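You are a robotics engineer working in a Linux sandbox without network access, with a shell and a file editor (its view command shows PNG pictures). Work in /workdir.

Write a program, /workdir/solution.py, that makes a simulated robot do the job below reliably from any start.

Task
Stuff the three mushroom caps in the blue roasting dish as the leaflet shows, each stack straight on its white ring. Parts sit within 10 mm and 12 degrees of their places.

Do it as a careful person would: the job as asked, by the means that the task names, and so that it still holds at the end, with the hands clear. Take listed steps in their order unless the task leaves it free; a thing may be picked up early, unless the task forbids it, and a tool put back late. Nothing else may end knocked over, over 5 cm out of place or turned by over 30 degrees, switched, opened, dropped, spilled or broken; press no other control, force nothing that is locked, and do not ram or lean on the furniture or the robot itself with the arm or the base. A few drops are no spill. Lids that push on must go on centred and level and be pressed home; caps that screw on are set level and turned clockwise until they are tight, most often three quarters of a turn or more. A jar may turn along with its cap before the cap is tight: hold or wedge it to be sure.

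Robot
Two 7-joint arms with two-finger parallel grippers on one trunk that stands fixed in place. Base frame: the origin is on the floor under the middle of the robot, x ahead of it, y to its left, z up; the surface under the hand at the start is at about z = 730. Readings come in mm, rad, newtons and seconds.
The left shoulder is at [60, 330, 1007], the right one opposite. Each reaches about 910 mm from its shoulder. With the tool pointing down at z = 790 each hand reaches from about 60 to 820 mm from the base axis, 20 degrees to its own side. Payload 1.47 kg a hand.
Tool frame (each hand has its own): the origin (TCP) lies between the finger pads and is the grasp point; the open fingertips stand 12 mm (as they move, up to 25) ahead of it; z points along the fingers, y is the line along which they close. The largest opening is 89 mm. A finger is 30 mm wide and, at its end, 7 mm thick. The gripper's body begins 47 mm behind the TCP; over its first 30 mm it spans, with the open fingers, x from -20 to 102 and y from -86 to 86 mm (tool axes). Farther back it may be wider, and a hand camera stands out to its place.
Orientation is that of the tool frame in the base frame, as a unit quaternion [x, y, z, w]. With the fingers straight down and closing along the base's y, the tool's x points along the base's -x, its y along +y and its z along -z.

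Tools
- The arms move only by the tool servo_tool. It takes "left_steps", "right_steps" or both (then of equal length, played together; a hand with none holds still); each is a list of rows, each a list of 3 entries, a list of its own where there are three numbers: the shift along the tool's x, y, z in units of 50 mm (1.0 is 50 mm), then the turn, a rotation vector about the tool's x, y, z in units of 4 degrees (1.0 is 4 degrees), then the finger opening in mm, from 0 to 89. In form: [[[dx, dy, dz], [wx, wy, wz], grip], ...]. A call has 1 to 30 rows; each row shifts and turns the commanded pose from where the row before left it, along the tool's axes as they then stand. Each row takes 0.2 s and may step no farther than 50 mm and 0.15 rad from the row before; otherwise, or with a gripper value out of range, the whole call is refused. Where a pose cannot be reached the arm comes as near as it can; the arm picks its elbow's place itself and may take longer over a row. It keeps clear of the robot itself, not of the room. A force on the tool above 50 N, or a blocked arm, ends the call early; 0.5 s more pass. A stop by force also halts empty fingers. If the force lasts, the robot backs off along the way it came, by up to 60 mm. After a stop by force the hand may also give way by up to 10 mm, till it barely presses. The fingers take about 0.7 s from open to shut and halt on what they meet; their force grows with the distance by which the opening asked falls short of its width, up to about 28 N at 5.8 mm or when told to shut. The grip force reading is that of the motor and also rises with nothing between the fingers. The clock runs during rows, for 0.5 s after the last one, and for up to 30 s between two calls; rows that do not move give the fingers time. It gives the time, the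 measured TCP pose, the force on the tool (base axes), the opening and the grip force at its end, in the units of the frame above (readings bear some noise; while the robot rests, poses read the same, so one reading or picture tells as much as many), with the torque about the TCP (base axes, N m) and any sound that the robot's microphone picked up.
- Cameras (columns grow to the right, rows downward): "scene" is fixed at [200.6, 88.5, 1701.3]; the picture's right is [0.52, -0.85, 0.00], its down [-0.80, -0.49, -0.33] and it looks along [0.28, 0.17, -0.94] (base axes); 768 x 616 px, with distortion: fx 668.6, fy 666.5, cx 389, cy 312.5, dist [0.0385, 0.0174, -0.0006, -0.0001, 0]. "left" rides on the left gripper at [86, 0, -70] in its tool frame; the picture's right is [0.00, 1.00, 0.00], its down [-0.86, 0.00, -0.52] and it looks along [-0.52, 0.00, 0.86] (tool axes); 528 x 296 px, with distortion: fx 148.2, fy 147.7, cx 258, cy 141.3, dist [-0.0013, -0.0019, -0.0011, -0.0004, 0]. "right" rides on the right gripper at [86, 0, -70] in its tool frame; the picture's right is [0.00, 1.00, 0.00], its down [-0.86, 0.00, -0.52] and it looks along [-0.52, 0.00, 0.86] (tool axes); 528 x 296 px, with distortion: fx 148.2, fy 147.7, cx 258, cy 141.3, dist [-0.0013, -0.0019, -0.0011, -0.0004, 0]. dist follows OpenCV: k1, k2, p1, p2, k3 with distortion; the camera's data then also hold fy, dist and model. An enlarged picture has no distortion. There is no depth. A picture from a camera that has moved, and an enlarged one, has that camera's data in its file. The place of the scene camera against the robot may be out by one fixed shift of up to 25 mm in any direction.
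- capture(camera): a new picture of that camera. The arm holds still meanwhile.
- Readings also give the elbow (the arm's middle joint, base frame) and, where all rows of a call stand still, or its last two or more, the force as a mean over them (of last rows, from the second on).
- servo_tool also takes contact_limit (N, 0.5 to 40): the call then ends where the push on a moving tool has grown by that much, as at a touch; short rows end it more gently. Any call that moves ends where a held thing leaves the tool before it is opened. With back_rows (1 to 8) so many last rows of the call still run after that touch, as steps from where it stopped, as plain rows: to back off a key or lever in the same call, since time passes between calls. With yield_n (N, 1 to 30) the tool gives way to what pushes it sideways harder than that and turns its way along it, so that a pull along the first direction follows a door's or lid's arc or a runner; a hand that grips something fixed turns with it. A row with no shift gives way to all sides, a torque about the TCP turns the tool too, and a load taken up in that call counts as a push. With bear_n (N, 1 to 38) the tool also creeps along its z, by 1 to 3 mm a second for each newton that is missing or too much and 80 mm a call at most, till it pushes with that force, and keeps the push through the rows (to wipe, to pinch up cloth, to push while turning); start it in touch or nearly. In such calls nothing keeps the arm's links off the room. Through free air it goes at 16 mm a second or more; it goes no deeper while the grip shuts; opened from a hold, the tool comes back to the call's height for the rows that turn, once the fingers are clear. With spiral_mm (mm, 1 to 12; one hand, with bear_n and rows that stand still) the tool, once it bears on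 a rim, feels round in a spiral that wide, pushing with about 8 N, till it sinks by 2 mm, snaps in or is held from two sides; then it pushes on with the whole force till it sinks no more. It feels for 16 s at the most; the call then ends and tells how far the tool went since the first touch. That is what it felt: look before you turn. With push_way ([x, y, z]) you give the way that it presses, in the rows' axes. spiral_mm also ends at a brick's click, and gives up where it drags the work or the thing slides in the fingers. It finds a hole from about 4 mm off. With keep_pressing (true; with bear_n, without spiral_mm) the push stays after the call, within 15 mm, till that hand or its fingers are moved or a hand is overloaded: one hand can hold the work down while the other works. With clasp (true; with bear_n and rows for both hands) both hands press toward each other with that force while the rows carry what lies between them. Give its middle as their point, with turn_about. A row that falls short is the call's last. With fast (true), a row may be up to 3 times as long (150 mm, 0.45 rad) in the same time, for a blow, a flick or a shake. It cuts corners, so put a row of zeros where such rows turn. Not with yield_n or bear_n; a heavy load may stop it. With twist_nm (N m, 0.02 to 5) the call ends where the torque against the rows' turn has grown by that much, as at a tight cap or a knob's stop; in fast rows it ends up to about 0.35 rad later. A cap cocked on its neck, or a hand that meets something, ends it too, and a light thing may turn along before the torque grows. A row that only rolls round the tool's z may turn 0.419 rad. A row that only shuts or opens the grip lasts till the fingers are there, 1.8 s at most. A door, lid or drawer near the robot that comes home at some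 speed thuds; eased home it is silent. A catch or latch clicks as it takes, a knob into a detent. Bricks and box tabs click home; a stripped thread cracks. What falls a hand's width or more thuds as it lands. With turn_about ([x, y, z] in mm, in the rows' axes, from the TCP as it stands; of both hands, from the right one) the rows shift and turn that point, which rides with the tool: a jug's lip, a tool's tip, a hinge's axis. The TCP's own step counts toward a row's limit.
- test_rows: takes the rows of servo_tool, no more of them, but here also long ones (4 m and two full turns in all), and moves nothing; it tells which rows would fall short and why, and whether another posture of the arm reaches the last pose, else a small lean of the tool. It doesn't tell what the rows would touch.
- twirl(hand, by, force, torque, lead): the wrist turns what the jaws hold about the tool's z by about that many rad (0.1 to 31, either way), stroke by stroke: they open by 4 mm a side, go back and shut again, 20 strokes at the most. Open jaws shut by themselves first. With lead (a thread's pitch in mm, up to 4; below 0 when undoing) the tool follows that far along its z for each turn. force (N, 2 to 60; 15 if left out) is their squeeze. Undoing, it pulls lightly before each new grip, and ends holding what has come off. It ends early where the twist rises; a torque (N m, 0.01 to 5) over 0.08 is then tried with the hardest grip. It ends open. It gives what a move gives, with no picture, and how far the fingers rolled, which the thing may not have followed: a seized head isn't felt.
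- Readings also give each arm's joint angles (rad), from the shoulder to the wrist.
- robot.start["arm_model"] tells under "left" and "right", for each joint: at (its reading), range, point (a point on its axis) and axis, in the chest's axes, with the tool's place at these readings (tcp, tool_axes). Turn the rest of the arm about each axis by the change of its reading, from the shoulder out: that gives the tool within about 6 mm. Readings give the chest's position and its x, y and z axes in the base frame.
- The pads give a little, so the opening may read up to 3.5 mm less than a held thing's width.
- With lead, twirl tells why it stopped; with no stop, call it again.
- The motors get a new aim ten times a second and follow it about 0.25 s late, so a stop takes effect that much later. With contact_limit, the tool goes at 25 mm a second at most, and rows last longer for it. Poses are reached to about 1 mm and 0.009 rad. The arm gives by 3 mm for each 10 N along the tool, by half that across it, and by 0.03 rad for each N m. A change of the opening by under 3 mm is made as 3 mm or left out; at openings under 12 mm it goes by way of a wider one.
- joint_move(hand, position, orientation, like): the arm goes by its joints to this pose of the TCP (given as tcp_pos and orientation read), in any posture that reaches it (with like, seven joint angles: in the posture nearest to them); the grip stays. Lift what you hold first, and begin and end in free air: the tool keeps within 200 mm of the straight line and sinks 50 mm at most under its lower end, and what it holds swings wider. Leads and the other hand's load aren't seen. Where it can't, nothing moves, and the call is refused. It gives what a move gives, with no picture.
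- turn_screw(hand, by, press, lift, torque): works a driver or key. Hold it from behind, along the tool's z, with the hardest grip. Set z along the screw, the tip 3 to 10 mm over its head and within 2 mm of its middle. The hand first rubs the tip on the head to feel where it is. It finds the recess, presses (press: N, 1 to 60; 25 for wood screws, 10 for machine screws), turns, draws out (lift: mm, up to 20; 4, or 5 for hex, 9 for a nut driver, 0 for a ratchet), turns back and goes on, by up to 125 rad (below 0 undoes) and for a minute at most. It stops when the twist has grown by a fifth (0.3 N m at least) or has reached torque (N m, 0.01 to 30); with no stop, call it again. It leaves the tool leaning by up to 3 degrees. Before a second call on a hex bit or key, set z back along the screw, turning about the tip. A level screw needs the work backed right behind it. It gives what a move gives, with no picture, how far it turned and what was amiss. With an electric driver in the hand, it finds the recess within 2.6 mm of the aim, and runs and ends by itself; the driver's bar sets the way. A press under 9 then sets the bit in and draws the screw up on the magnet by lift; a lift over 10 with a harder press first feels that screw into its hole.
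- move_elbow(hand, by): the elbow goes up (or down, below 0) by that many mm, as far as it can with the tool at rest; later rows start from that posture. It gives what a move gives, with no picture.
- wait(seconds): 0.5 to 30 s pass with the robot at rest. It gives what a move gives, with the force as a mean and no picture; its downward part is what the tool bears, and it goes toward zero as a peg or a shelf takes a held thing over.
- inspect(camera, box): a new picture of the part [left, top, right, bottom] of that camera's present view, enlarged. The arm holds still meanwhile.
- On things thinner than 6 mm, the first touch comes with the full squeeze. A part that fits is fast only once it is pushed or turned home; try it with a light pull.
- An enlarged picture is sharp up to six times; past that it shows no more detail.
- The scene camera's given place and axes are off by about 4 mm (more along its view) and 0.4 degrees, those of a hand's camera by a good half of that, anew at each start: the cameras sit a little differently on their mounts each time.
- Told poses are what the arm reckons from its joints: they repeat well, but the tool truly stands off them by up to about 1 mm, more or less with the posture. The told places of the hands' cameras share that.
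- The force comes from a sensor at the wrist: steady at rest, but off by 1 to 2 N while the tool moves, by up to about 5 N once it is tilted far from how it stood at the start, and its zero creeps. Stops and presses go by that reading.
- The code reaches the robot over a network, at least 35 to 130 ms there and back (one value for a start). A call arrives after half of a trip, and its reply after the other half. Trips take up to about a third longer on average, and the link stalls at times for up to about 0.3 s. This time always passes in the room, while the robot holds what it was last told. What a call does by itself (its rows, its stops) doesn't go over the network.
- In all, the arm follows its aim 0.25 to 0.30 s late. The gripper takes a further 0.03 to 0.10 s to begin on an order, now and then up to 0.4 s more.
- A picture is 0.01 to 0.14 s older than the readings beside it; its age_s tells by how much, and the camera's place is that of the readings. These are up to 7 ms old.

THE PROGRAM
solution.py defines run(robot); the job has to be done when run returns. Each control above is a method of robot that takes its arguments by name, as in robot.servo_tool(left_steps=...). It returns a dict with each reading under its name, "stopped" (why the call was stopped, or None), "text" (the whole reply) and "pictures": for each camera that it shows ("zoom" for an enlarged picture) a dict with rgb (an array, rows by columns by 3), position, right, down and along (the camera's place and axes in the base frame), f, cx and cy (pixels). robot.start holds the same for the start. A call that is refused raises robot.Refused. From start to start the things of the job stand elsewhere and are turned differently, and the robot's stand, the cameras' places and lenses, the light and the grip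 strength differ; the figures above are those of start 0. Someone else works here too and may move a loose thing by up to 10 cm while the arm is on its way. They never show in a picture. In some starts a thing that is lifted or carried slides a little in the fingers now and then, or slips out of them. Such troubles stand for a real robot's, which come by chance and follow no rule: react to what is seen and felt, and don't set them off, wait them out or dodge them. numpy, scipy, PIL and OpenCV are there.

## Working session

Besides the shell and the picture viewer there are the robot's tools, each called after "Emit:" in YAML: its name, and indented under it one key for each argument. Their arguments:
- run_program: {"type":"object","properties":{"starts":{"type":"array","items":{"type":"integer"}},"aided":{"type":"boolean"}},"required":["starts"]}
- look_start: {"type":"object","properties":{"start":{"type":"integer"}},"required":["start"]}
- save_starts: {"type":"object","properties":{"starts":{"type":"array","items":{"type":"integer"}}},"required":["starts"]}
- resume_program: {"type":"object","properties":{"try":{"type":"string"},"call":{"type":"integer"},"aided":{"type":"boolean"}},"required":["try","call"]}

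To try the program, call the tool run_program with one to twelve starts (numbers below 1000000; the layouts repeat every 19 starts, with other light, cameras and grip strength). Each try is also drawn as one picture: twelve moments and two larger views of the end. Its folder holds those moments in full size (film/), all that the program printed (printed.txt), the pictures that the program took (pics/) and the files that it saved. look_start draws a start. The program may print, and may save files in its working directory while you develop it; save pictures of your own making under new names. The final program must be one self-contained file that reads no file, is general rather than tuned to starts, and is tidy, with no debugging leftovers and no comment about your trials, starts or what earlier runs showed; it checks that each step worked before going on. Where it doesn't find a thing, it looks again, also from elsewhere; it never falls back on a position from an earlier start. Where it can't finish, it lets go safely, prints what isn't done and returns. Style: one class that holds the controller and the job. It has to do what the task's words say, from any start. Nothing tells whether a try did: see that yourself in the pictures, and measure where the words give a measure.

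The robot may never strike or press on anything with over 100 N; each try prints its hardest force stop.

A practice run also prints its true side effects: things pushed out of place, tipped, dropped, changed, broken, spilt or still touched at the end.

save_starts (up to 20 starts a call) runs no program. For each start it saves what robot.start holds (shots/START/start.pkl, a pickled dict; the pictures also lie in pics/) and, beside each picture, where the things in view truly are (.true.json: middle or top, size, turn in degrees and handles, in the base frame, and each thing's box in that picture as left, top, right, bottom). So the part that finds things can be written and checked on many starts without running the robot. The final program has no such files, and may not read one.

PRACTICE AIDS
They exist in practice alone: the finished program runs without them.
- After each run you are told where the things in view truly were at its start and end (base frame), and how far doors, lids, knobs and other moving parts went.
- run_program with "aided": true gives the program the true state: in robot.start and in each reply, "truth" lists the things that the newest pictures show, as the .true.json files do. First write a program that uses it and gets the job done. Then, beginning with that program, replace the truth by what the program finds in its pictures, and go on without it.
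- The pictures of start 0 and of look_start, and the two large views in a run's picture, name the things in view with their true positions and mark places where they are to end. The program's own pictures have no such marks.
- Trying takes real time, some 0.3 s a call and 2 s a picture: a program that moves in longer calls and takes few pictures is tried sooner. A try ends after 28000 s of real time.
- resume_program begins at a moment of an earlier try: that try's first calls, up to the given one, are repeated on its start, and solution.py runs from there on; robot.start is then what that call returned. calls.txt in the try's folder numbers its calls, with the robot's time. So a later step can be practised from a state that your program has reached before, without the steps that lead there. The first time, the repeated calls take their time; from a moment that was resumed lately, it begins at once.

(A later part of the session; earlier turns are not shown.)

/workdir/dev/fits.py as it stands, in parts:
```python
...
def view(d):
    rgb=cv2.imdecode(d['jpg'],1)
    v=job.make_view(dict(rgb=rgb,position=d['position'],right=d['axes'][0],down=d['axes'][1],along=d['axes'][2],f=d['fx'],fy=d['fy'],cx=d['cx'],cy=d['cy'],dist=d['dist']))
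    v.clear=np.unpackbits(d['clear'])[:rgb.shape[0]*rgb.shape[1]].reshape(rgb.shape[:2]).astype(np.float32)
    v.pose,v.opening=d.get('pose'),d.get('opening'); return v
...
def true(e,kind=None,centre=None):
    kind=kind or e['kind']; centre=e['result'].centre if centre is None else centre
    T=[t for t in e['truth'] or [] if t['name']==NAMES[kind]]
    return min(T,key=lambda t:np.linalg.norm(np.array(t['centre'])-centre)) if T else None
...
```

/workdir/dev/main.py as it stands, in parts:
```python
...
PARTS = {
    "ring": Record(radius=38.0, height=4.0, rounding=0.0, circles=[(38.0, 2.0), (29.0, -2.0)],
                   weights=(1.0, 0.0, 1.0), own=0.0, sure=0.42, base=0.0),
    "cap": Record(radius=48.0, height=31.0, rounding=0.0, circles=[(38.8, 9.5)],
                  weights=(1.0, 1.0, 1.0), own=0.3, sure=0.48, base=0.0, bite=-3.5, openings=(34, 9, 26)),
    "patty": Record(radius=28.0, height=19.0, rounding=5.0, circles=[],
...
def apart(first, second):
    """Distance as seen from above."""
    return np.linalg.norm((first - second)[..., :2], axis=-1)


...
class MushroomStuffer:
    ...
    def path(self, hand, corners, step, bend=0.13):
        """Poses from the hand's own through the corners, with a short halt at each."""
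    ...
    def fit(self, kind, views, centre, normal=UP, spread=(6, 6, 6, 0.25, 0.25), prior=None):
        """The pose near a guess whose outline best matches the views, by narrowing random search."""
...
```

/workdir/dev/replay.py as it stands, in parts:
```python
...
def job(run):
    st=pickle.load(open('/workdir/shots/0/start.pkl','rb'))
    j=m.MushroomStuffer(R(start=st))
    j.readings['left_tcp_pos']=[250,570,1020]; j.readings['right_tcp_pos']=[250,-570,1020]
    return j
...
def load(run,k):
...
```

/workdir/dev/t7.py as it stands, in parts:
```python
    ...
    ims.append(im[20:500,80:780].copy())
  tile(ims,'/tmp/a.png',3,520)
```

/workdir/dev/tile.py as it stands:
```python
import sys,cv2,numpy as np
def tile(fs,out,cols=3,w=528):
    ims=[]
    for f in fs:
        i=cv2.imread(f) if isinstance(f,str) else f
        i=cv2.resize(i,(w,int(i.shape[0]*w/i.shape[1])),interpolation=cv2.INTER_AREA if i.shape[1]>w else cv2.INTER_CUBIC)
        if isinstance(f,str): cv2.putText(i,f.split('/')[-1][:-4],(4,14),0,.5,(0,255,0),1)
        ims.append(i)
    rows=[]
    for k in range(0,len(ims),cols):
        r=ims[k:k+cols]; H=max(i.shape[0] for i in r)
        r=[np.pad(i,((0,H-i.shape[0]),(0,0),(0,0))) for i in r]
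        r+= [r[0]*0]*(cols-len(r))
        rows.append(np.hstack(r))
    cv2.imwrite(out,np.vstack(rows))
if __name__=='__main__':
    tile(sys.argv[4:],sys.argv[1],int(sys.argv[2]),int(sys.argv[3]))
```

```bash
cd /workdir; for s in 160 163 157 169; do echo == $s; sed 's/  */ /g' runs/022_start$s/log.txt | awk '/FAULT off/{f=1} f{print; n++} n>17{exit}' | cut -c1-200; done; echo == 152;  sed 's/  */ /g' runs/022_start152/log.txt | grep -E "FAULT|STOP|fit read_seat|fit locate|survey$|None|False|jaws" | cut -c1-140 | sed -n 7,60p
```

```text
== 160
 86 97.6 FAULT off [-10.7 -2.9 0. ]
 86 97.6 > deliver 
 89 99.2 fit seat_shift ring 1 q 0.45 [704.3 213. 737. ] tilt 0 from guess [ 1.1 -0.1 0. ] err [ 2.3 -1.4 0. ] tt 0 
 90 99.2 fit check_hold cap 1 q 0.55 [593.6 224.9 792.9] tilt 8 from guess [-0.5 -0.4 -5.2] err [-0.4 0.9 -5.1] tt 1 
 94 104.1 jaws 9 11.6 force 10.00
 97 110.1 STOP left stopped in row 6 (left hand): the force on the tool changed by as much as was asked; the commanded pose now li [693.1 166.9 783.1]
 101 114.7 < deliver True cpu 0.4 
 101 114.7 > read_seat (array([703.1, 213.2, 737.2]), [], True)
 111 121.2 fit read_seat cap 3 q 0.67 [695.6 209.2 752.3] tilt 2 from guess [-7.6 -3.9 1.8] err [ 0.6 -1.8 0.3] tt 3 
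 111 121.2 < read_seat True cpu 0.5 
 111 121.2 < stack_one True cpu 3.2 
 111 121.2 > stack_one cap [695.6 209.2 752.3] -> [703.1 213.2 737.2]
 120 126.8 fit locate cap 3 q 0.68 [695.5 208.9 752. ] tilt 3 from guess [-0.1 -0.3 -0.4] err [ 0.5 -2.1 -0. ] tt 3 
 120 126.8 > pick 
 120 126.8 < pick None cpu 0.1 
 120 126.8 < stack_one True cpu 1.9 
 120 126.8 > stack_one cap [695.8 209.1 751.9] -> [703.1 213.2 737.2]
 129 133.1 fit locate cap 3 q 0.68 [695.7 209.2 752.1] tilt 2 from guess [-0.1 0.1 0.1] err [ 0.7 -1.8 0.1] tt 3 
== 163
 90 102.9 FAULT off [10. 9.6 0. ]
 90 102.9 > deliver 
 93 106.4 fit seat_shift ring 1 q 0.38 [681.5 162.9 737. ] tilt 0 from guess [0.6 0.5 0. ] err [1. 1. 0.] tt 0 
 94 106.4 fit check_hold cap 1 q 0.64 [569.5 153.9 798.5] tilt 3 from guess [-2. -0.6 0.1] err [-0.5 -3.1 0.5] tt 0 
 97 112.9 STOP left stopped in row 7 (left hand): the force on the tool changed by as much as was asked; the commanded pose now li [699.5 132.6 783.2]
 101 117.4 < deliver True cpu 0.3 
 101 117.4 > read_seat (array([680.9, 162.3, 737.6]), [], True)
 111 123.7 fit read_seat cap 3 q 0.71 [691.1 173.7 753.4] tilt 5 from guess [10.2 11.3 2.9] err [1.1 0.7 0.4] tt 6 
 111 123.7 fit read_seat cap 3 q 0.71 [691.1 173.7 753.4] tilt 5 from guess [ 0.1 0.1 -0. ] err [1.1 0.7 0.4] tt 6 
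 111 123.7 < read_seat True cpu 0.8 
 111 123.7 < stack_one True cpu 3.2 
 111 123.7 > stack_one cap [691.1 173.7 753.4] -> [680.9 162.3 737.6]
 120 129.2 fit locate cap 3 q 0.70 [690.9 173.8 753.5] tilt 5 from guess [-0.1 0.1 0.1] err [0.9 0.8 0.5] tt 6 
 120 129.2 tilt 5 true 6 
 120 129.2 > pick 
 120 129.2 < pick None cpu 0.1 
 120 129.2 < stack_one True cpu 1.9 
 120 129.2 > stack_one cap [690.9 173.8 753.6] -> [680.9 162.3 737.6]
== 157
 196 222.3 FAULT off [-3.5 14.2 0. ]
 196 222.3 > deliver 
 199 224.3 fit seat_shift ring 1 q 0.64 [524.8 -48.6 737. ] tilt 0 from guess [ 1.9 -0.7 0. ] err [ 0.9 -0. 0. ] tt 0 
 200 224.3 fit check_hold cap 1 q 0.62 [410.8 -39.1 789.8] tilt 4 from guess [-2.9 -2.4 -8.7] err [-3.2 -4.1 -7.2] tt 1 
 203 231.2 STOP right stopped in row 7 (right hand): the force on the tool changed by as much as was asked; the commanded pose now l [492.9 -3.1 783.8]
 207 236.0 < deliver True cpu 0.5 
 207 236.0 > read_seat (array([522.9, -47.9, 736.9]), [], True)
 217 241.9 fit read_seat cap 3 q 0.70 [522.1 -35.8 752.9] tilt 6 from guess [-0.8 12.1 2.4] err [1.1 1.2 0.9] tt 6 
 217 241.9 fit read_seat cap 3 q 0.69 [522.1 -35.8 753. ] tilt 6 from guess [ 0. -0. 0.2] err [1.1 1.2 1. ] tt 6 
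 217 241.9 < read_seat True cpu 0.8 
 217 241.9 < stack_one True cpu 3.7 
 217 241.9 > stack_one cap [522.1 -35.8 752.9] -> [522.9 -47.9 736.9]
 226 246.8 fit locate cap 3 q 0.67 [522.2 -35.8 752.8] tilt 7 from guess [ 0.1 0.1 -0.1] err [1.2 1.2 0.8] tt 6 
 226 246.8 tilt 6 true 6 
 226 246.8 > pick 
 226 246.8 < pick None cpu 0.1 
 226 246.8 < stack_one True cpu 2.0 
 226 246.8 > stack_one cap [522.3 -35.8 753. ] -> [522.9 -47.9 736.9]
== 169
 172 183.9 FAULT off [-10.4 10.1 0. ]
 172 183.9 > deliver 
 175 187.4 fit seat_shift ring 1 q 0.48 [531.5 282.8 737. ] tilt 0 from guess [ 0.9 -0.5 0. ] err [1.2 0. 0. ] tt 0 
 176 187.4 fit check_hold cap 1 q 0.54 [421. 290.9 794.2] tilt 1 from guess [-0.1 -0.1 -4.5] err [ 2. 1.9 -1.8] tt 3 
 180 192.5 jaws 9 11.2 force 8.90
 183 198.2 STOP left stopped in row 5 (left hand): the force on the tool changed by as much as was asked; the commanded pose now li [487.4 264.9 786.1]
 187 202.9 < deliver True cpu 0.4 
 187 202.9 > read_seat (array([530.6, 283.3, 736.8]), [], True)
 197 211.2 fit read_seat cap 3 q 0.74 [520.4 290.2 752.6] tilt 5 from guess [-10.2 7. 2.1] err [0.4 1.2 0.6] tt 5 
 197 211.2 fit read_seat cap 3 q 0.74 [520.3 290.2 752.4] tilt 5 from guess [-0. -0. -0.2] err [0.3 1.2 0.4] tt 5 
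 197 211.2 < read_seat True cpu 0.8 
 197 211.2 < stack_one True cpu 3.6 
 197 211.2 > stack_one cap [520.4 290.2 752.6] -> [530.6 283.3 736.8]
 206 216.4 fit locate cap 3 q 0.73 [520.6 290.2 752.5] tilt 5 from guess [ 0.3 0. -0.1] err [0.6 1.2 0.5] tt 5 
 206 216.4 tilt 5 true 5 
 206 216.4 > pick 
 206 216.4 < pick None cpu 0.1 
 206 216.4 < stack_one True cpu 1.9 
== 152
 51 63.5 fit read_seat ring 3 q 0.68 [638.8 212.9 737.1] tilt 0 from guess [6.8 1.9 0.1] err [ 0.8 -0.1 0.1] tt 0 
 51 63.5 > read_seat (array([635.7, 315.9, 752. ]), [], False)
 60 73.4 fit read_seat cap 3 q 0.61 [644.6 321.2 733.2] tilt 3 from guess [ 9. 5.2 -17.3] err [159.6 -44.8 -11.8] tt 0 
 60 73.4 fit read_seat cap 3 q 0.89 [644.2 319.8 728.1] tilt 5 from guess [-0.4 -1.3 -5.2] err [159.2 -46.2 -16.9] tt 0 
 60 73.4 fit read_seat ring 3 q 0.70 [643.8 319.4 737.1] tilt 0 from guess [8.2 3.5 0.1] err [0.3 1.6 0.1] tt 0 
 69 79.6 fit locate cap 3 q 0.74 [486.2 366.5 745.7] tilt 0 from guess [4.2 1.5 4.1] err [1.2 0.5 0.7] tt 0 
 82 95.6 jaws 9 11.5 force 6.53
 91 108.3 STOP left stopped in row 8 (left hand): the force on the tool changed by as much as was asked; the commanded pose now li [654.2 14
 105 117.8 fit read_seat cap 3 q 0.75 [634.4 105.7 751. ] tilt 0 from guess [ 0.6 -1.2 0.5] err [ 0.4 -0.3 0. ] tt 0 
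 114 124.3 fit locate cap 3 q 0.74 [469.5 57.2 745.6] tilt 1 from guess [3.5 2.2 3.9] err [ 0.5 -0.8 0.6] tt 0 
 125 139.0 jaws 9 10.8 force 9.70
 134 150.2 STOP left stopped in row 8 (left hand): the force on the tool changed by as much as was asked; the commanded pose now li [639.8 2
 148 160.9 fit read_seat cap 3 q 0.76 [640.1 211.7 750.4] tilt 0 from guess [ 1.4 -1.2 -0.1] err [ 0.1 -0.3 0.4] tt 0 
 157 166.3 fit locate cap 3 q 0.75 [480.1 201.7 745.7] tilt 1 from guess [4.1 2.7 4.1] err [ 1.1 -0.3 0.7] tt 0 
 168 181.5 jaws 9 11.2 force 9.15
 174 187.8 jaws 9 11.2 force 9.28
 174 187.8 FAULT off [-9.7 -0.5 0. ]
 185 200.6 < put_back None cpu 0.1 
 185 200.6 < deliver False cpu 0.6 
 185 200.6 < stack_one False cpu 3.0 
 214 237.1 > read_seat (array([633.7, 106.9, 736.7]), ['cap'], False)
 223 250.2 fit read_seat cap 3 q 0.75 [634.2 105.5 751.2] tilt 1 from guess [ 0.5 -1.5 0.7] err [ 0.2 -0.5 1.2] tt 0 
 223 250.2 > read_seat (array([638.8, 212.9, 737.1]), ['cap'], False)
 232 255.8 fit read_seat cap 3 q 0.75 [640.4 211.1 751.7] tilt 1 from guess [ 1.7 -1.7 1.2] err [ 0.4 -0.9 1.7] tt 0 
 232 255.8 > read_seat (array([643.8, 319.4, 737.1]), [], False)
 241 261.0 fit read_seat cap 3 q 0.82 [644.6 319.3 728.7] tilt 4 from guess [ 0.7 -0.1 -21.8] err [ 4.6 107.3 -21.3] tt 0 
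 241 261.0 fit read_seat ring 3 q 0.68 [644. 319.1 737.7] tilt 0 from guess [ 0.1 -0.3 0.7] err [0.5 1.3 0.7] tt 0 
 250 268.9 fit locate cap 3 q 0.73 [481.7 197.8 746.3] tilt 0 from guess [3.7 2.8 4.7] err [ 0.7 -0.2 1.3] tt 0 
 261 283.1 jaws 9 11.2 force 9.57
 270 294.1 STOP left stopped in row 8 (left hand): the force on the tool changed by as much as was asked; the commanded pose now li [614.7 2
 284 305.8 fit read_seat cap 3 q 0.75 [646.4 320.6 751.3] tilt 0 from guess [2.4 1.5 0.8] err [ 0.4 -0.4 0.3] tt 1 
 293 314.3 fit locate patty 3 q 0.60 [464.8 -47.6 747.9] tilt 2 from guess [2.8 1.4 2.2] err [0.8 0.4 0.9] tt 0 
 304 330.8 jaws 55 55.5 force 1.30
 327 351.0 fit read_seat patty 3 q 0.67 [640. 211.9 759.1] tilt 6 from guess [-0.4 0.7 0.6] err [ 0. -0.1 1.1] tt 0 
 340 365.4 fit locate patty 3 q 0.62 [546.9 -79.9 747.4] tilt 3 from guess [2.9 1.1 1.7] err [-0.1 0.1 0.4] tt 0 
 355 390.2 jaws 55 55.5 force 1.08
 357 392.2 FAULT dish [-17. -10.9 0. ]
 366 403.3 STOP left stopped in row 6 (left hand): the force on the tool changed by as much as was asked; the commanded pose now li [613.1 9
 380 414.3 fit read_seat patty 3 q 0.71 [620.6 96.9 766.9] tilt 19 from guess [3.5 2.3 8.4] err [ 0.6 -0.1 -0.1] tt 21 
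 389 419.0 fit locate patty 3 q 0.72 [620.7 97.2 767.3] tilt 18 from guess [0. 0.3 0.4] err [0.7 0.2 0.3] tt 21 
 400 433.5 jaws 55 55.2 force 0.12
 406 439.7 jaws 54 53.9 force 0.22
 412 445.9 jaws 53 53.3 force 0.42
 418 452.3 jaws 53 53.3 force 0.05
 418 452.3 < pick None cpu 0.6 
 431 468.1 fit locate patty 3 q 0.64 [644.7 -40.3 747.8] tilt 3 from guess [4.7 0.7 2.1] err [0.7 0.7 0.8] tt 0 
 446 493.5 jaws 55 55.5 force 1.02
 461 513.9 < put_back None cpu 0.1 
 461 513.9 < deliver False cpu 0.6 
 461 513.9 < stack_one False cpu 3.6 
 490 545.6 > read_seat (array([630.3, 107.1, 752. ]), ['cap'], False)
 499 558.8 fit read_seat patty 3 q 0.64 [626.8 98.7 759.6] tilt 10 from guess [-4.2 -7.1 1.1] err [-0.2 0.7 1.6] tt 0 
 499 558.8 > read_seat (array([634., 212., 752.]), ['cap', 'patty'], False)
 508 563.9 fit read_seat patty 3 q 0.66 [640.7 212.7 759.5] tilt 6 from guess [5.3 1.9 1. ] err [0.7 0.7 1.5] tt 0 
```

```bash
cd /workdir; for s in 152 154 167; do echo == $s; sed 's/  */ /g' runs/022_start$s/log.txt | awk '/FAULT dish/{f=1} f{print; n++} n>7{exit}' | cut -c1-140; done; for s in 152 154 167; do echo == $s; sed 's/  */ /g' runs/022_start$s/log.txt | awk '/FAULT off/{f=1;n=0} f{n++} f&&n<26&&/FAULT|fit read_seat|< pick|< deliver|> survey/{print}' | cut -c1-130; done
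```

```text
== 152
 357 392.2 FAULT dish [-17. -10.9 0. ]
 357 392.2 > deliver 
 362 398.2 fit seat_shift cap 1 q 0.56 [611.1 93.4 750.5] tilt 0 from guess [-6. -1.3 0. ] err [-22.9 -12.6 0.5] tt 0 
 363 398.2 fit check_hold patty 1 q 0.74 [506.1 98.2 784. ] tilt 4 from guess [-1.4 -0.1 -1.3] err [-0.9 0.2 -2. ] tt 0 
 366 403.3 STOP left stopped in row 6 (left hand): the force on the tool changed by as much as was asked; the commanded pose now li [613.1 9
 370 407.7 < deliver True cpu 0.4 
 370 407.7 > read_seat (array([616.5, 95.8, 736.9]), ['cap'], True)
 380 414.3 fit read_seat patty 3 q 0.71 [620.6 96.9 766.9] tilt 19 from guess [3.5 2.3 8.4] err [ 0.6 -0.1 -0.1] tt 21 
== 154
 90 107.0 FAULT dish [22.3 -6.2 0. ]
 90 107.0 FAULT off [11.1 9.5 0. ]
 90 107.0 > deliver 
 93 109.3 fit seat_shift ring 1 q 0.25 [589.1 132.7 737. ] tilt 0 from guess [-9.7 3.1 0. ] err [13.7 -3.3 0. ] tt 0 
 93 109.3 fit seat_shift ring 1 q 0.29 [592.2 28.8 737. ] tilt 0 from guess [-10.4 5. 0. ] err [13.2 -2.2 0. ] tt 0 
 93 109.3 fit seat_shift ring 1 q 0.00 [605.9 -81.4 737. ] tilt 0 from guess [ 0.4 -0.4 0. ] err [23.3 -7.5 0. ] tt 0 
 94 109.3 fit check_hold cap 1 q 0.58 [489.3 125.7 797.3] tilt 3 from guess [-0.2 -0.2 -1. ] err [-0.7 0.7 -1.7] tt 1 
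 94 109.3 > put_back 
== 167
 227 254.0 FAULT dish [35.5 5.7 0. ]
 227 254.0 > deliver 
 230 258.6 fit seat_shift cap 1 q 0.25 [638.6 -16.8 750.5] tilt 0 from guess [-15.3 2.4 0. ] err [20.6 7.2 -1.5] tt 3 
 230 258.6 fit seat_shift cap 1 q 0.31 [641.8 86. 750.5] tilt 0 from guess [-17.7 0.6 0. ] err [17.8 7. 0.5] tt 0 
 230 258.6 fit seat_shift cap 1 q 0.29 [638.3 191.6 750.5] tilt 0 from guess [-19.2 -0.2 0. ] err [16.3 6.6 0.5] tt 0 
 231 258.6 fit check_hold patty 1 q 0.75 [542.4 -18.4 784.8] tilt 4 from guess [-3.8 1.8 -3. ] err [-1.6 0.6 -2.2] tt 0 
 231 258.6 > put_back 
 238 272.0 < put_back None cpu 0.1 
== 152
 174 187.8 FAULT off [-9.7 -0.5 0. ]
 185 200.6 < deliver False cpu 0.6 
 185 200.6 > survey 
 223 250.2 fit read_seat cap 3 q 0.75 [634.2 105.5 751.2] tilt 1 from guess [ 0.5 -1.5 0.7] err [ 0.2 -0.5 1.2] tt 0 
 232 255.8 fit read_seat cap 3 q 0.75 [640.4 211.1 751.7] tilt 1 from guess [ 1.7 -1.7 1.2] err [ 0.4 -0.9 1.7] tt 0 
 241 261.0 fit read_seat cap 3 q 0.82 [644.6 319.3 728.7] tilt 4 from guess [ 0.7 -0.1 -21.8] err [ 4.6 107.3 -21.3] tt 0 
 241 261.0 fit read_seat ring 3 q 0.68 [644. 319.1 737.7] tilt 0 from guess [ 0.1 -0.3 0.7] err [0.5 1.3 0.7] tt 0 
 678 750.7 FAULT off [-4.5 -8. 0. ]
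 693 765.9 < deliver True cpu 0.3 
 715 784.9 fit read_seat tomato 3 q 0.52 [624.5 97.6 763.9] tilt 13 from guess [ -4.1 -5.3 -10.1] err [101.5 -12.4 27.9] tt 180 
 715 784.9 fit read_seat tomato 3 q 0.53 [624.5 97.5 764.5] tilt 13 from guess [-0. -0.1 0.7] err [101.5 -12.5 28.5] tt 180 
 715 784.9 fit read_seat patty 3 q 0.64 [626. 99. 759.1] tilt 3 from guess [-5. -6.8 0.6] err [-1. 1. 1.1] tt 0 
 813 895.2 FAULT off [6.3 6.5 0. ]
 824 910.6 < deliver True cpu 0.4 
 834 919.6 fit read_seat cheese 3 q 0.85 [648. 327.1 788.6] tilt 2 from guess [3.5 6.2 0.6] err [-0. 0.1 0.6] tt 0 
 856 942.4 < pick ('left', 'cost 10.9', array([-0. , 0. , 19.5]), array([ 0., 0., -1.]), 'yaw 120') cpu 0.6 
 869 956.6 < deliver True cpu 0.3 
 879 963.1 fit read_seat cheese 3 q 0.92 [642.5 319.9 788.6] tilt 0 from guess [-1.9 -1. 0.6] err [ 0.5 -0.1 0.6] tt 0 
== 154
 90 107.0 FAULT off [11.1 9.5 0. ]
 101 119.9 < deliver False cpu 0.7 
 101 119.9 > survey 
 143 166.9 fit read_seat cap 3 q 0.67 [584.2 -73.4 731. ] tilt 2 from guess [ 7.5 5.6 -19.5] err [164.2 -56.4 -14. ] tt 0 
 143 166.9 fit read_seat cap 3 q 0.90 [583.4 -74.2 727.4] tilt 5 from guess [-0.9 -0.9 -3.7] err [163.4 -57.2 -17.6] tt 0 
 143 166.9 fit read_seat ring 3 q 0.72 [583. -74.9 736.4] tilt 0 from guess [ 6.4 4.1 -0.6] err [ 0.4 -0.9 -0.6] tt 0 
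 156 182.4 fit read_seat cap 3 q 0.66 [580.9 27.3 731.4] tilt 4 from guess [ 7.9 1.3 -19.1] err [160.9 44.3 -13.6] tt 0 
 156 182.4 fit read_seat ring 3 q 0.63 [580.4 29.6 737.3] tilt 0 from guess [7.4 3.6 0.3] err [ 1.4 -1.4 0.3] tt 0 
 165 188.9 fit read_seat cap 3 q 0.80 [577.5 135. 729.7] tilt 3 from guess [ 8.2 4.1 -20.8] err [159.5 33. -15.3] tt 0 
 165 188.9 fit read_seat cap 3 q 0.85 [577.4 135.2 728.6] tilt 5 from guess [-0.1 0.2 -1.1] err [159.4 33.2 -16.4] tt 0 
 165 188.9 fit read_seat ring 3 q 0.63 [576.8 135.6 737. ] tilt 0 from guess [7.4 4.6 0. ] err [ 1.4 -0.4 0. ] tt 0 
 754 831.5 FAULT off [11.9 5.9 0. ]
 765 845.0 < deliver True cpu 0.3 
 775 850.7 fit read_seat tomato 3 q 0.80 [590.8 143.6 774.1] tilt 3 from guess [13.4 6. 0.1] err [ 0.8 -1.4 0.1] tt 0 
 775 850.7 fit read_seat tomato 3 q 0.80 [590.7 143.6 774.3] tilt 3 from guess [-0. -0. 0.1] err [ 0.7 -1.4 0.3] tt 0 
 797 874.7 < pick ('left', 'cost 10.4', array([-7. , 0. , 21.8]), array([ 0.3, 0. , -0.9]), 'yaw 30') cpu 0.5 
 810 895.7 < deliver True cpu 0.4 
 820 905.5 fit read_seat tomato 3 q 0.84 [577.4 135.5 775.3] tilt 2 from guess [ 0. -2.1 1.3] err [ 0.4 -1.5 1.3] tt 0 
 947 1045.0 FAULT off [-10.4 1.1 0. ]
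 958 1058.2 < deliver True cpu 0.4 
 968 1062.9 fit read_seat cheese 3 q 0.85 [566.6 138.9 787.9] tilt 2 from guess [-10.4 3.2 -0.1] err [ 0.6 -1.1 -0.1] tt 0 
 968 1062.9 fit read_seat cheese 3 q 0.85 [566.6 138.8 787.7] tilt 1 from guess [-0. -0.1 -0.2] err [ 0.6 -1.2 -0.3] tt 0 
 990 1085.5 < pick ('left', 'cost 8.0', array([-4.4, 0. , 21.3]), array([ 0.2, 0. , -1. ]), 'yaw 160') cpu 0.6 
1003 1101.2 < deliver True cpu 0.4 
1013 1110.7 fit read_seat cheese 3 q 0.89 [577.6 134. 788. ] tilt 3 from guess [ 0.5 -1.7 -0. ] err [ 0.6 -1. -0. ] tt 0 
== 167
 184 209.9 FAULT off [-9. 6.2 0. ]
 195 223.8 < deliver True cpu 0.4 
 205 229.4 fit read_seat cap 3 q 0.71 [618.3 -25. 751.5] tilt 3 from guess [-5.8 4. 1. ] err [ 0.3 -1. -0.5] tt 3 
 227 254.0 < pick ('right', 'cost 1.3', array([-0., 0., 18.]), array([ 0., 0., -1.]), 'yaw -90') cpu 0.7 
 227 254.0 FAULT dish [35.5 5.7 0. ]
 709 824.7 FAULT off [ 3.4 11.3 0. ]
 720 838.7 < deliver True cpu 0.3 
 730 844.8 fit read_seat tomato 3 q 0.84 [626.8 194.7 775.6] tilt 3 from guess [ 4.4 10.9 1.6] err [ 0.8 -0.3 1.6] tt 0 
 730 844.8 fit read_seat tomato 3 q 0.84 [626.8 194.7 775.5] tilt 3 from guess [ 0. 0. -0.] err [ 0.8 -0.3 1.5] tt 0 
 752 865.3 < pick ('left', 'cost 11.3', array([-0. , 0. , 19.2]), array([ 0., 0., -1.]), 'yaw 120') cpu 0.5 
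 765 879.0 < deliver True cpu 0.4 
 775 884.6 fit read_seat tomato 3 q 0.85 [623.8 184.4 776.2] tilt 3 from guess [1.5 0.6 2.2] err [0.8 0.4 2.2] tt 0 
 801 923.5 FAULT off [14.6 2.8 0. ]
 812 936.7 < deliver True cpu 0.3 
 822 943.0 fit read_seat cheese 3 q 0.89 [637.5 -27.2 787.7] tilt 2 from guess [14.1 1.1 -0.3] err [-0.5 -0.2 -0.3] tt 4 
 822 943.0 fit read_seat cheese 3 q 0.89 [637.5 -27.2 787.8] tilt 2 from guess [0. 0.1 0.1] err [-0.5 -0.2 -0.2] tt 4 
 844 965.0 < pick ('right', 'cost 10.3', array([-0. , 0. , 19.5]), array([ 0., 0., -1.]), 'yaw -160') cpu 0.6 
 857 980.3 < deliver True cpu 0.4 
 867 987.5 fit read_seat cheese 3 q 0.98 [623.1 -26.2 789.2] tilt 4 from guess [-0.3 2.1 1.2] err [ 0.1 -0.2 0.2] tt 4 
```

```bash
cd /workdir; cat dev/fits.py; cat > /tmp/a.py <<'EOF'
import sys;sys.path.insert(0,'/workdir/dev')
from fits import *
import replay, collections
j=replay.job(None); rng=np.random.default_rng(1); R_=collections.defaultdict(list)
for run in sorted(glob.glob('/workdir/runs/021_*')):
    for f in pickle.load(open(run+'/fits.pkl','rb')):
        if f['who']!='seat_shift': continue
        V=[view(v) for v in f['views']]; k=f['kind']
        for name,sp in (('narrow',3),('wide',12)):
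            r=j.fit(k,V,f['centre'],spread=(sp,sp,0,0,0)); ok=r.quality>.85*m.PARTS[k].sure and m.apart(r.centre,f['centre'])<6.5
            R_[k,name,'true'].append(ok)
            for t in range(4):
                a=rng.uniform(0,7); g=f['centre']+np.r_[np.cos(a),np.sin(a),0]*rng.uniform(12,40)
                r=j.fit(k,V,g,spread=(sp,sp,0,0,0)); R_[k,name,'false'].append(r.quality>.85*m.PARTS[k].sure and m.apart(r.centre,g)<6.5)
for k,v in sorted(R_.items()): print(k,sum(v),len(v))
EOF
python3 /tmp/a.py; ls runs/022_start152/pics | tail -4
```

```text
import sys,glob,pickle,importlib,types,numpy as np,cv2
sys.path.insert(0,'/workdir/dev')
import main as m
from tile import tile
from types import SimpleNamespace as R
np.set_printoptions(precision=1,suppress=True,linewidth=200)
NAMES={'cap':'mushroom cap','patty':'lamb patty','tomato':'tomato slice','cheese':'goat cheese round','ring':'roasting dish'}
job=m.MushroomStuffer(R(start=pickle.load(open('/workdir/shots/0/start.pkl','rb'))))
def view(d):
    rgb=cv2.imdecode(d['jpg'],1)
    v=job.make_view(dict(rgb=rgb,position=d['position'],right=d['axes'][0],down=d['axes'][1],along=d['axes'][2],f=d['fx'],fy=d['fy'],cx=d['cx'],cy=d['cy'],dist=d['dist']))
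    v.clear=np.unpackbits(d['clear'])[:rgb.shape[0]*rgb.shape[1]].reshape(rgb.shape[:2]).astype(np.float32)
    v.pose,v.opening=d.get('pose'),d.get('opening'); return v
def load(pat):
    for f in sorted(glob.glob(f'/workdir/runs/{pat}/fits.pkl')):
        for e in pickle.load(open(f,'rb')):
            e['run']=f.split('/')[3]; yield e
def true(e,kind=None,centre=None):
    kind=kind or e['kind']; centre=e['result'].centre if centre is None else centre
    T=[t for t in e['truth'] or [] if t['name']==NAMES[kind]]
    return min(T,key=lambda t:np.linalg.norm(np.array(t['centre'])-centre)) if T else None
def draw(v,kind,c,n,col=(0,255,0),im=None):
    im=(v.rgb[...,::-1]*(0.6+0.4*v.clear[...,None])).astype(np.uint8).copy() if im is None else im
    p,_=job.outline(kind,v,np.array([c],float),np.array([n],float))
    for q in job.project(v,p[0]): cv2.circle(im,(int(q[0]),int(q[1])),2,col,-1)
    return im
('cap', 'narrow', 'false') 6 148
('cap', 'narrow', 'true') 37 37
('cap', 'wide', 'false') 0 148
('cap', 'wide', 'true') 33 37
('patty', 'narrow', 'false') 5 148
('patty', 'narrow', 'true') 37 37
('patty', 'wide', 'false') 1 148
('patty', 'wide', 'true') 35 37
('ring', 'narrow', 'false') 0 144
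('ring', 'narrow', 'true') 36 36
('ring', 'wide', 'false') 0 144
('ring', 'wide', 'true') 36 36
('tomato', 'narrow', 'false') 0 144
('tomato', 'narrow', 'true') 36 36
('tomato', 'wide', 'false') 0 144
('tomato', 'wide', 'true') 36 36
989_zoom.json
989_zoom.png
998_zoom.json
998_zoom.png
```

```bash
cd /workdir; cat > /tmp/a.py <<'EOF'
import sys;sys.path.insert(0,'/workdir/dev')
from fits import *
ims=[]
for e in load('022_start152'):
    if e['kind']=='tomato' and e['who']=='locate':
        t=true(e); im=view(e['views'][0]).rgb[...,::-1].copy(); cv2.putText(im,'%d tilt %s'%(e['n'],t['tilt']),(5,25),0,.8,(0,255,0),2); ims.append(im)
for e in load('022_start152'):
    if e['kind']=='patty' and e['who']=='read_seat' and e['n'] in (380,499):
        im=view(e['views'][0]).rgb[...,::-1].copy(); ims.append(im)
tile(ims,'/tmp/a.png',3,500)
EOF
python3 /tmp/a.py;  sed 's/  */ /g' runs/022_start152/log.txt | awk '$1>=670 && $1<=715' | cut -c1-150
```

```text
 676 748.6 jaws 48 48.7 force 1.30
 678 750.7 fit check_hold tomato 1 q 1.05 [311.8 221. 778.4] tilt 14 from guess [-0.8 0.1 -5.1] err [-0.2 0. -4.6] tt 22 
 678 750.7 < pick ('left', 'cost 4.7', array([-0. , 0. , 19.2]), array([ 0., 0., -1.]), 'yaw 180') cpu 0.5 
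 678 750.7 FAULT off [-4.5 -8. 0. ]
 678 750.7 > deliver 
 681 753.8 fit seat_shift patty 1 q 0.72 [629.1 98.8 758.5] tilt 0 from guess [2.2 0. 0. ] err [2.1 0.8 0.5] tt 0 
 682 753.8 fit check_hold tomato 1 q 1.15 [514.7 106.4 790.6] tilt 5 from guess [-3.4 -0.2 -4.5] err [-2.3 0.4 -5.4] tt 2 
 683 755.6 SHORT left [624.4 95.1 815.4] [572.4 100.5 815.4]
 684 756.4 SHORT left [624.4 95.1 815.4] [574. 100.8 815.2]
 685 757.1 SHORT left [624.4 95.1 815.4] [575.2 101.4 815.4]
 686 758.0 SHORT left [624.4 95.1 815.4] [576. 102.3 815.3]
 687 758.7 SHORT left [624.4 95.1 803.4] [577.5 102.3 814.2]
 689 761.5 SHORT left [624.4 95.1 795.4] [580.8 102.8 810.9]
 693 765.9 < deliver True cpu 0.3 
 693 765.9 > read_seat (array([630.3, 107.1, 752. ]), ['cap', 'patty'], True)
 695 767.2 unreachable left [608.9 193.4 861.7] J [-2.4 -1.4 1.5 0.8 -1.6 -1.7 3.1] w 3, 4, 5 (row 3: joint 6, 7 at its end (1 is at the shoulder); sh
 696 767.2 unreachable left [608.9 193.4 861.7] J [-2.4 -1.4 1.5 0.8 -1.6 -1.7 3.1] w 5, 6, 7 (row 5: joint 6, 7 at its end (1 is at the shoulder); sh
 697 767.2 unreachable left [579.4 25.5 861.7] J [-2.4 -1.4 1.5 0.8 -1.6 -1.7 3.1] w 1, 2, 3, 4, 5 (row 1: joint 6, 7 at its end (1 is at the shoulder
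 698 767.2 unreachable left [579.4 25.5 861.7] J [-2.4 -1.4 1.5 0.8 -1.6 -1.7 3.1] w 3, 4, 5, 6, 7 (row 3: joint 6, 7 at its end (1 is at the shoulder
 699 767.2 unreachable left [579.1 181.2 861.7] J [-2.4 -1.4 1.5 0.8 -1.6 -1.7 3.1] w 1, 2, 3, 4, 5 (row 1: joint 6, 7 at its end (1 is at the shoulde
 700 767.2 unreachable left [579.1 181.2 861.7] J [-2.4 -1.4 1.5 0.8 -1.6 -1.7 3.1] w 3, 4, 5, 6, 7 (row 3: joint 6, 7 at its end (1 is at the shoulde
 701 767.2 unreachable left [555.9 47. 861.7] J [-2.4 -1.4 1.5 0.8 -1.6 -1.7 3.1] w 1, 2, 3, 4, 5 (row 1: joint 6 at its end (1 is at the shoulder); s
 702 767.2 unreachable left [555.9 47. 861.7] J [-2.4 -1.4 1.5 0.8 -1.6 -1.7 3.1] w 3, 4, 5, 6, 7 (row 3: joint 6 at its end (1 is at the shoulder); s
 715 784.9 fit read_seat tomato 3 q 0.52 [624.5 97.6 763.9] tilt 13 from guess [ -4.1 -5.3 -10.1] err [101.5 -12.4 27.9] tt 180 
 715 784.9 fit read_seat tomato 3 q 0.53 [624.5 97.5 764.5] tilt 13 from guess [-0. -0.1 0.7] err [101.5 -12.5 28.5] tt 180 
 715 784.9 fit read_seat patty 3 q 0.64 [626. 99. 759.1] tilt 3 from guess [-5. -6.8 0.6] err [-1. 1. 1.1] tt 0 
 715 784.9 < read_seat True cpu 1.0 
 715 784.9 < stack_one False cpu 3.7 
 715 784.9 > survey 
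```

View /tmp/a.png

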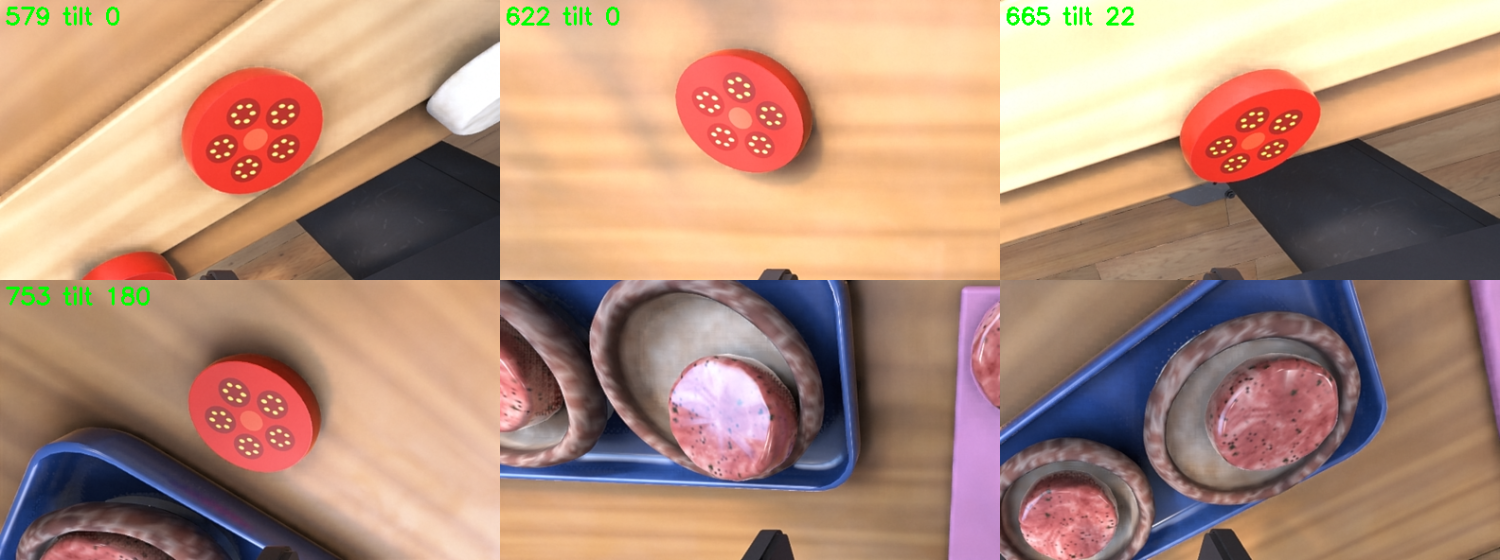

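```bash
cd /workdir; grep -E "servo|joint" runs/022_start152/moves.txt | sed 's/  */ /g; s/F \[[^]]*\]//' | awk '$1>=618 && $1<=684' | cut -c1-150; cat > /tmp/a.py <<'EOF'
import glob,re,numpy as np
for f in sorted(glob.glob('/workdir/runs/02[012]_*/moves.txt')):
    J=np.array([[float(x) for x in re.search(r'J \[(.*?)\]',l)[1].split()] for l in open(f) if l[0].isdigit()])
    print(f.split('/')[3],J.min(0),J.max(0))
EOF
python3 /tmp/a.py; python3 -c "
import pickle;s=pickle.load(open('/workdir/shots/0/start.pkl','rb'));print([j['range'] for j in s['arm_model']['left']['joints']] if isinstance(s['arm_model']['left'],dict) and 'joints' in s['arm_model']['left'] else s['arm_model']['left'])"
```

```text
618 689.1 servo_tool left 3 [378.8 462.9 835.4] yaw 180 lean 0  w 89 88.7 0.0 elb [45.1, 364.1, 1302.1] J [ 0.2 -0.2 -0.6 2.7 -0.2 0.7 -0.2] []
621 690.3 servo_tool left 2 [378.5 552.8 835.8] yaw 180 lean 0  w 89 88.7 0.0 elb [83.9, 363.0, 1302.1] J [ 0.1 -0.1 -0.8 2.5 -0.1 0.7 -0.6] []
624 694.1 servo_tool left 3 [404. 465.9 796.7] yaw 180 lean 0  w 89 88.7 0.0 elb [110.1, 349.0, 1300.1] J [ 0.3 0. -0.6 2.6 -0. 0.5 -0.4] []
625 695.1 servo_tool left 1 [404.8 466.7 797.9] yaw 180 lean 0  w 64 63.9 0.0 elb [108.9, 349.0, 1300.0] J [ 0.3 0. -0.6 2.6 -0. 0.5 -0.4] []
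627 696.4 servo_tool left 2 [404.6 467.2 774.4] yaw 180 lean 0  w 64 63.9 0.0 elb [135.9, 342.0, 1293.8] J [ 0.2 0.1 -0.6 2.6 0.1 0.5 -0.5] []
628 699.0 servo_tool left 10 [404.9 466.8 756.1] yaw 180 lean 0  w 64 63.9 0.1 elb [158.9, 331.0, 1288.0] J [ 0.3 0.2 -0.6 2.6 0.3 0.4 -0.6] []
629 700.0 servo_tool left 1 [405.2 467. 756.6] yaw 180 lean 0  w 48 48.7 2.1 elb [157.9, 331.0, 1288.2] J [ 0.3 0.2 -0.6 2.6 0.3 0.4 -0.6] []
634 706.2 servo_tool left 7 [405.2 467.3 797.5] yaw 180 lean 0  w 48 48.4 1.0 elb [111.2, 348.2, 1300.0] J [ 0.3 0. -0.7 2.6 0. 0.5 -0.4] []
637 710.7 servo_tool left 18 [532.9 325.5 815. ] yaw 140 lean 0  w 48 48.4 0.6 elb [181.1, 295.0, 1277.1] J [ 0.5 0.3 -0.5 2.2 0.2 0.7 -0.8] []
640 713.2 servo_tool left 7 [644.7 320.5 814.7] yaw 140 lean 0  w 48 48.4 1.3 elb [258.8, 275.9, 1222.0] J [ 0.4 0.6 -0.4 1.7 0.3 0.9 -0.9] []
641 714.3 servo_tool left 2 [643.9 322. 803.5] yaw 140 lean 0  w 48 48.4 1.1 elb [263.1, 275.0, 1217.9] J [ 0.4 0.6 -0.4 1.7 0.3 0.9 -0.9] []
642 716.0 servo_tool left 6 [644.3 322.1 795. ] yaw 140 lean 0  w 48 48.4 1.4 elb [265.9, 275.2, 1215.1] J [ 0.4 0.6 -0.4 1.7 0.3 0.8 -0.9] []
643 717.0 servo_tool left 1 [644.3 322.1 795. ] yaw 140 lean 0  w 58 58.3 0.0 elb [265.9, 275.2, 1215.1] J [ 0.4 0.6 -0.4 1.7 0.3 0.8 -0.9] []
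645 719.5 servo_tool left 4 [644.3 321.6 809.1] yaw 140 lean 0  w 58 58.3 0.1 elb [261.1, 276.0, 1219.9] J [ 0.4 0.6 -0.4 1.7 0.3 0.9 -0.9] []
646 720.5 servo_tool left 2 [644.2 322.2 837. ] yaw 140 lean 0  w 58 58.3 0.1 elb [251.2, 278.8, 1230.1] J [ 0.4 0.6 -0.4 1.7 0.3 0.9 -0.9] []
647 721.9 servo_tool left 1 [644.3 322.2 837.1] yaw 140 lean 0  w 89 88.7 0.0 elb [250.9, 279.9, 1230.1] J [ 0.4 0.6 -0.4 1.7 0.3 0.9 -0.9] []
649 724.4 servo_tool left 5 [688. 402.1 862.4] yaw 140 lean 0  w 89 88.7 0.1 elb [284.0, 305.8, 1201.0] J [ 0.2 0.7 -0.4 1.4 0.3 1.1 -1. ] []
652 727.1 servo_tool left 9 [628.7 333.3 860.9] yaw 140 lean 1  w 89 88.7 0.1 elb [233.9, 283.8, 1244.1] J [ 0.4 0.5 -0.5 1.8 0.3 1. -0.9] []
655 728.2 servo_tool left 2 [571.3 265.9 862. ] yaw 140 lean 0  w 89 88.7 0.0 elb [185.0, 279.9, 1273.0] J [ 0.6 0.3 -0.5 2. 0.2 0.9 -0.7] []
658 731.0 servo_tool left 6 [336.6 310.5 834.9] yaw 160 lean 0  w 89 88.7 0.0 elb [-14.0, 390.9, 1289.1] J [ 0.5 -0.5 -0.4 2.9 -0.3 0.7 -0.1] []
661 733.1 servo_tool left 2 [306.2 228.2 835.6] yaw 160 lean 0  w 89 88.7 0.2 elb [-14.0, 396.0, 1288.0] J [ 0.6 -0.5 -0.2 2.9 -0.2 0.7 0.2] []
664 734.7 servo_tool left 3 [274. 143. 835.] yaw 160 lean 0  w 89 88.7 0.0 elb [14.1, 380.1, 1296.9] J [ 0.8 -0.4 -0.1 2.9 -0. 0.7 0.4] []
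667 738.5 servo_tool left 6 [306.3 220.7 802.1] yaw 180 lean 20  w 89 88.7 0.0 elb [-24.0, 367.0, 1290.0] J [ 0.4 -0.5 -0.1 3.2 -0.8 0.2 1.1] []
668 739.7 servo_tool left 1 [306.7 220.4 802.1] yaw 180 lean 20  w 64 63.9 0.0 elb [-24.0, 367.0, 1290.0] J [ 0.4 -0.5 -0.1 3.2 -0.8 0.2 1.1] []
670 740.8 servo_tool left 2 [313.3 219.7 781.2] yaw 180 lean 20  w 64 63.9 0.0 elb [22.0, 317.2, 1302.0] J [ 0. -0.3 0.3 3.1 -1.1 0. 1.3] []
671 743.4 servo_tool left 10 [319.9 220.9 763.2] yaw 180 lean 20  w 64 63.9 0.0 elb [82.0, 303.0, 1302.8] J [-0.5 -0.1 0.7 2.9 -1.9 -0. 2.1] []
672 744.4 servo_tool left 1 [319.9 220.6 763.5] yaw 180 lean 20  w 48 48.7 1.9 elb [81.0, 302.0, 1302.8] J [-0.5 -0.1 0.7 2.9 -1.9 -0. 2.1] []
677 750.7 servo_tool left 7 [306. 220.9 801.5] yaw 180 lean 20  w 48 48.4 1.6 elb [3.1, 188.1, 1261.9] J [-0.9 -0.6 1.1 2.9 -1.9 -0.5 2.3] []
680 753.8 servo_tool left 11 [517.2 106.4 815.1] yaw 180 lean 0  w 48 48.4 0.9 elb [243.0, 117.1, 1107.0] J [-2.1 -1.2 1.9 1.4 -2.1 -1.3 2.9] []
683 755.6 servo_tool left 6 [572.4 100.5 815.4] yaw 180 lean 0  w 48 48.4 1.4 elb [302.0, 158.1, 1032.1] J [-2.3 -1.5 1.5 0.9 -1.6 -1.7 3.1] []
684 756.4 servo_tool left 3 [574. 100.8 815.2] yaw 180 lean 0  w 48 48.4 0.7 elb [303.1, 160.2, 1032.1] J [-2.4 -1.5 1.5 0.9 -1.6 -1.7 3.1] []
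020_start116 [-0.2 -1.7 -1.8  1.1 -1.   0.3 -3. ] [2.  1.1 0.6 3.  0.9 2.3 1.8]
020_start117 [-0.1 -1.5 -1.   1.2 -1.   0.4 -2.8] [1.4 1.  0.4 3.1 0.9 2.1 1.8]
020_start118 [-0.  -1.7 -2.9  1.  -1.   0.2 -3. ] [2.5 1.1 0.2 2.8 0.9 2.3 1.1]
020_start120 [-0.7 -1.8 -2.4  0.8 -1.  -0.  -3.1] [3.1 1.1 0.6 2.6 0.4 2.4 1.5]
020_start121 [-0.9 -1.5 -0.9  1.2 -1.3  0.3 -3.1] [1.3 1.  1.1 2.9 0.6 2.  2. ]
020_start122 [-0.2 -1.5 -1.6  0.9 -1.   0.3 -3.1] [1.8 1.1 0.4 2.7 0.9 2.1 0.8]
020_start125 [-0.1 -1.5 -0.9  1.  -0.9 -0.1 -3. ] [1.3 1.1 0.7 2.6 1.  2.1 1.6]
020_start127 [-2.2 -1.4 -2.9  1.1 -1.   0.2 -3.1] [2.2 1.7 2.5 3.  1.5 2.3 1.2]
020_start128 [-0.5 -1.6 -2.8  0.4 -1.  -0.1 -3.1] [2.4 1.  0.3 2.8 1.1 2.2 1.5]
020_start131 [-0.8 -1.7 -2.   1.1 -1.2  0.4 -2.9] [3.  1.  0.9 3.1 0.7 2.3 1.7]
021_start123 [-2.6 -1.6 -0.8  0.9 -1.1 -0.1 -3.1] [1.3 1.2 2.3 2.8 0.4 2.2 2. ]
021_start126 [-0.1 -1.6 -2.9  1.3 -1.4  0.3 -2.8] [2.9 1.  0.8 3.  1.1 2.1 2.1]
021_start129 [-0.1 -1.6 -0.8  1.  -1.   0.3 -3. ] [1.4 1.1 0.5 3.  0.6 2.1 1.6]
021_start130 [-0.5 -1.2 -0.8  1.1 -0.8  0.4 -2.9] [1.4 1.  0.7 3.  0.5 1.8 1.3]
021_start132 [-0.1 -1.4 -2.8  1.  -0.9 -0.3 -3.1] [2.2 1.1 0.3 2.8 0.9 2.  0.8]
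021_start133 [-2.3 -1.4 -2.8  1.  -1.9  0.  -3.1] [2.1 1.1 0.9 3.2 0.7 2.  3. ]
021_start134 [-0.1 -1.7 -1.5  1.  -1.2  0.2 -3. ] [2.  1.1 0.5 2.9 0.9 2.3 0.8]
021_start138 [-0.3 -1.8 -2.1  1.  -1.2  0.4 -2.8] [3.1 1.  0.7 3.1 0.5 2.4 2.1]
021_start143 [-0.1 -1.6 -0.9  1.  -1.  -0.1 -3. ] [1.6 1.2 0.3 2.8 0.7 2.2 0.6]
021_start144 [-0.5 -1.6 -0.8  0.9 -1.   0.3 -3.1] [1.5 1.2 0.5 2.7 1.1 2.2 1.7]
021_start146 [-2.3 -1.6 -0.9  1.  -1.  -0.1 -3.1] [1.6 1.1 2.3 2.9 1.3 2.1 1.2]
021_start147 [-0.4 -1.5 -0.8  0.9 -1.  -0.1 -3.1] [1.4 1.1 0.6 2.8 1.2 2.1 1.2]
022_start152 [-2.4 -1.6 -2.9  0.8 -3.1 -1.7 -3.1] [2.9 1.1 1.9 3.2 1.  2.2 3.1]
022_start154 [-0.9 -1.4 -0.8  1.2 -0.9  0.3 -3.1] [1.1 0.9 0.7 3.  0.6 1.9 1.6]
022_start157 [-0.1 -1.2 -0.8  1.4 -0.8  0.4 -2.8] [1.2 0.7 0.4 2.9 0.2 1.8 1. ]
022_start160 [-0.  -1.5 -1.4  0.7 -0.9  0.8 -3.1] [ 1.4  1.  -0.1  2.4  0.8  2.1  0.2]
022_start163 [-0.4 -1.4 -2.9  0.9 -0.9  0.6 -3.1] [2.5 1.1 0.2 2.4 0.7 2.  1.4]
022_start165 [-0.  -1.7 -1.   1.2 -1.   0.5 -3. ] [1.8 0.9 0.3 2.7 0.6 2.3 0.8]
022_start167 [-2.5 -1.5 -0.8  1.2 -0.9  0.3 -3. ] [1.4 1.3 2.5 3.  0.6 2.  1.8]
022_start169 [-2.2 -1.5 -0.8  1.6 -0.9  0.4 -2.9] [1.1 0.6 0.8 2.8 0.7 2.  3. ]
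{'at': [1.32837, -0.54978, -1.065, 2.25689, -0.50841, 1.21841, -2.61817], 'range': [[-3.05433, 3.05433], [-2.02458, 2.05949], [-3.05433, 3.05433], [-0.05236, 3.15905], [-3.05433, 3.05433], [-1.65806, 3.10669], [-3.05433, 3.05433]], 'point': [[60.0, 330.0, 0.0], [60.0, 330.0, 0.0], [23.2, 478.6, 249.8], [73.0, 468.6, 263.1], [390.6, 328.9, 208.8], [390.6, 328.9, 208.8], [456.5, 290.9, 111.8]], 'axis': [[0.0, 0.0, -1.0], [0.9708, 0.2401, 0.0], [0.1254, -0.5073, -0.8526], [0.2914, 0.8403, -0.4571], [-0.8132, 0.4692, 0.3443], [0.4997, 0.8662, -0.0001], [-0.0008, 0.0005, 1.0]], 'slides': [False, False, False, False, False, False, False], 'tcp': [456.6, 290.8, -38.0], 'tool_axes': [[-1.0, -0.0002, -0.0008], [-0.0002, 1.0, -0.0005], [0.0008, -0.0005, -1.0]]}
```

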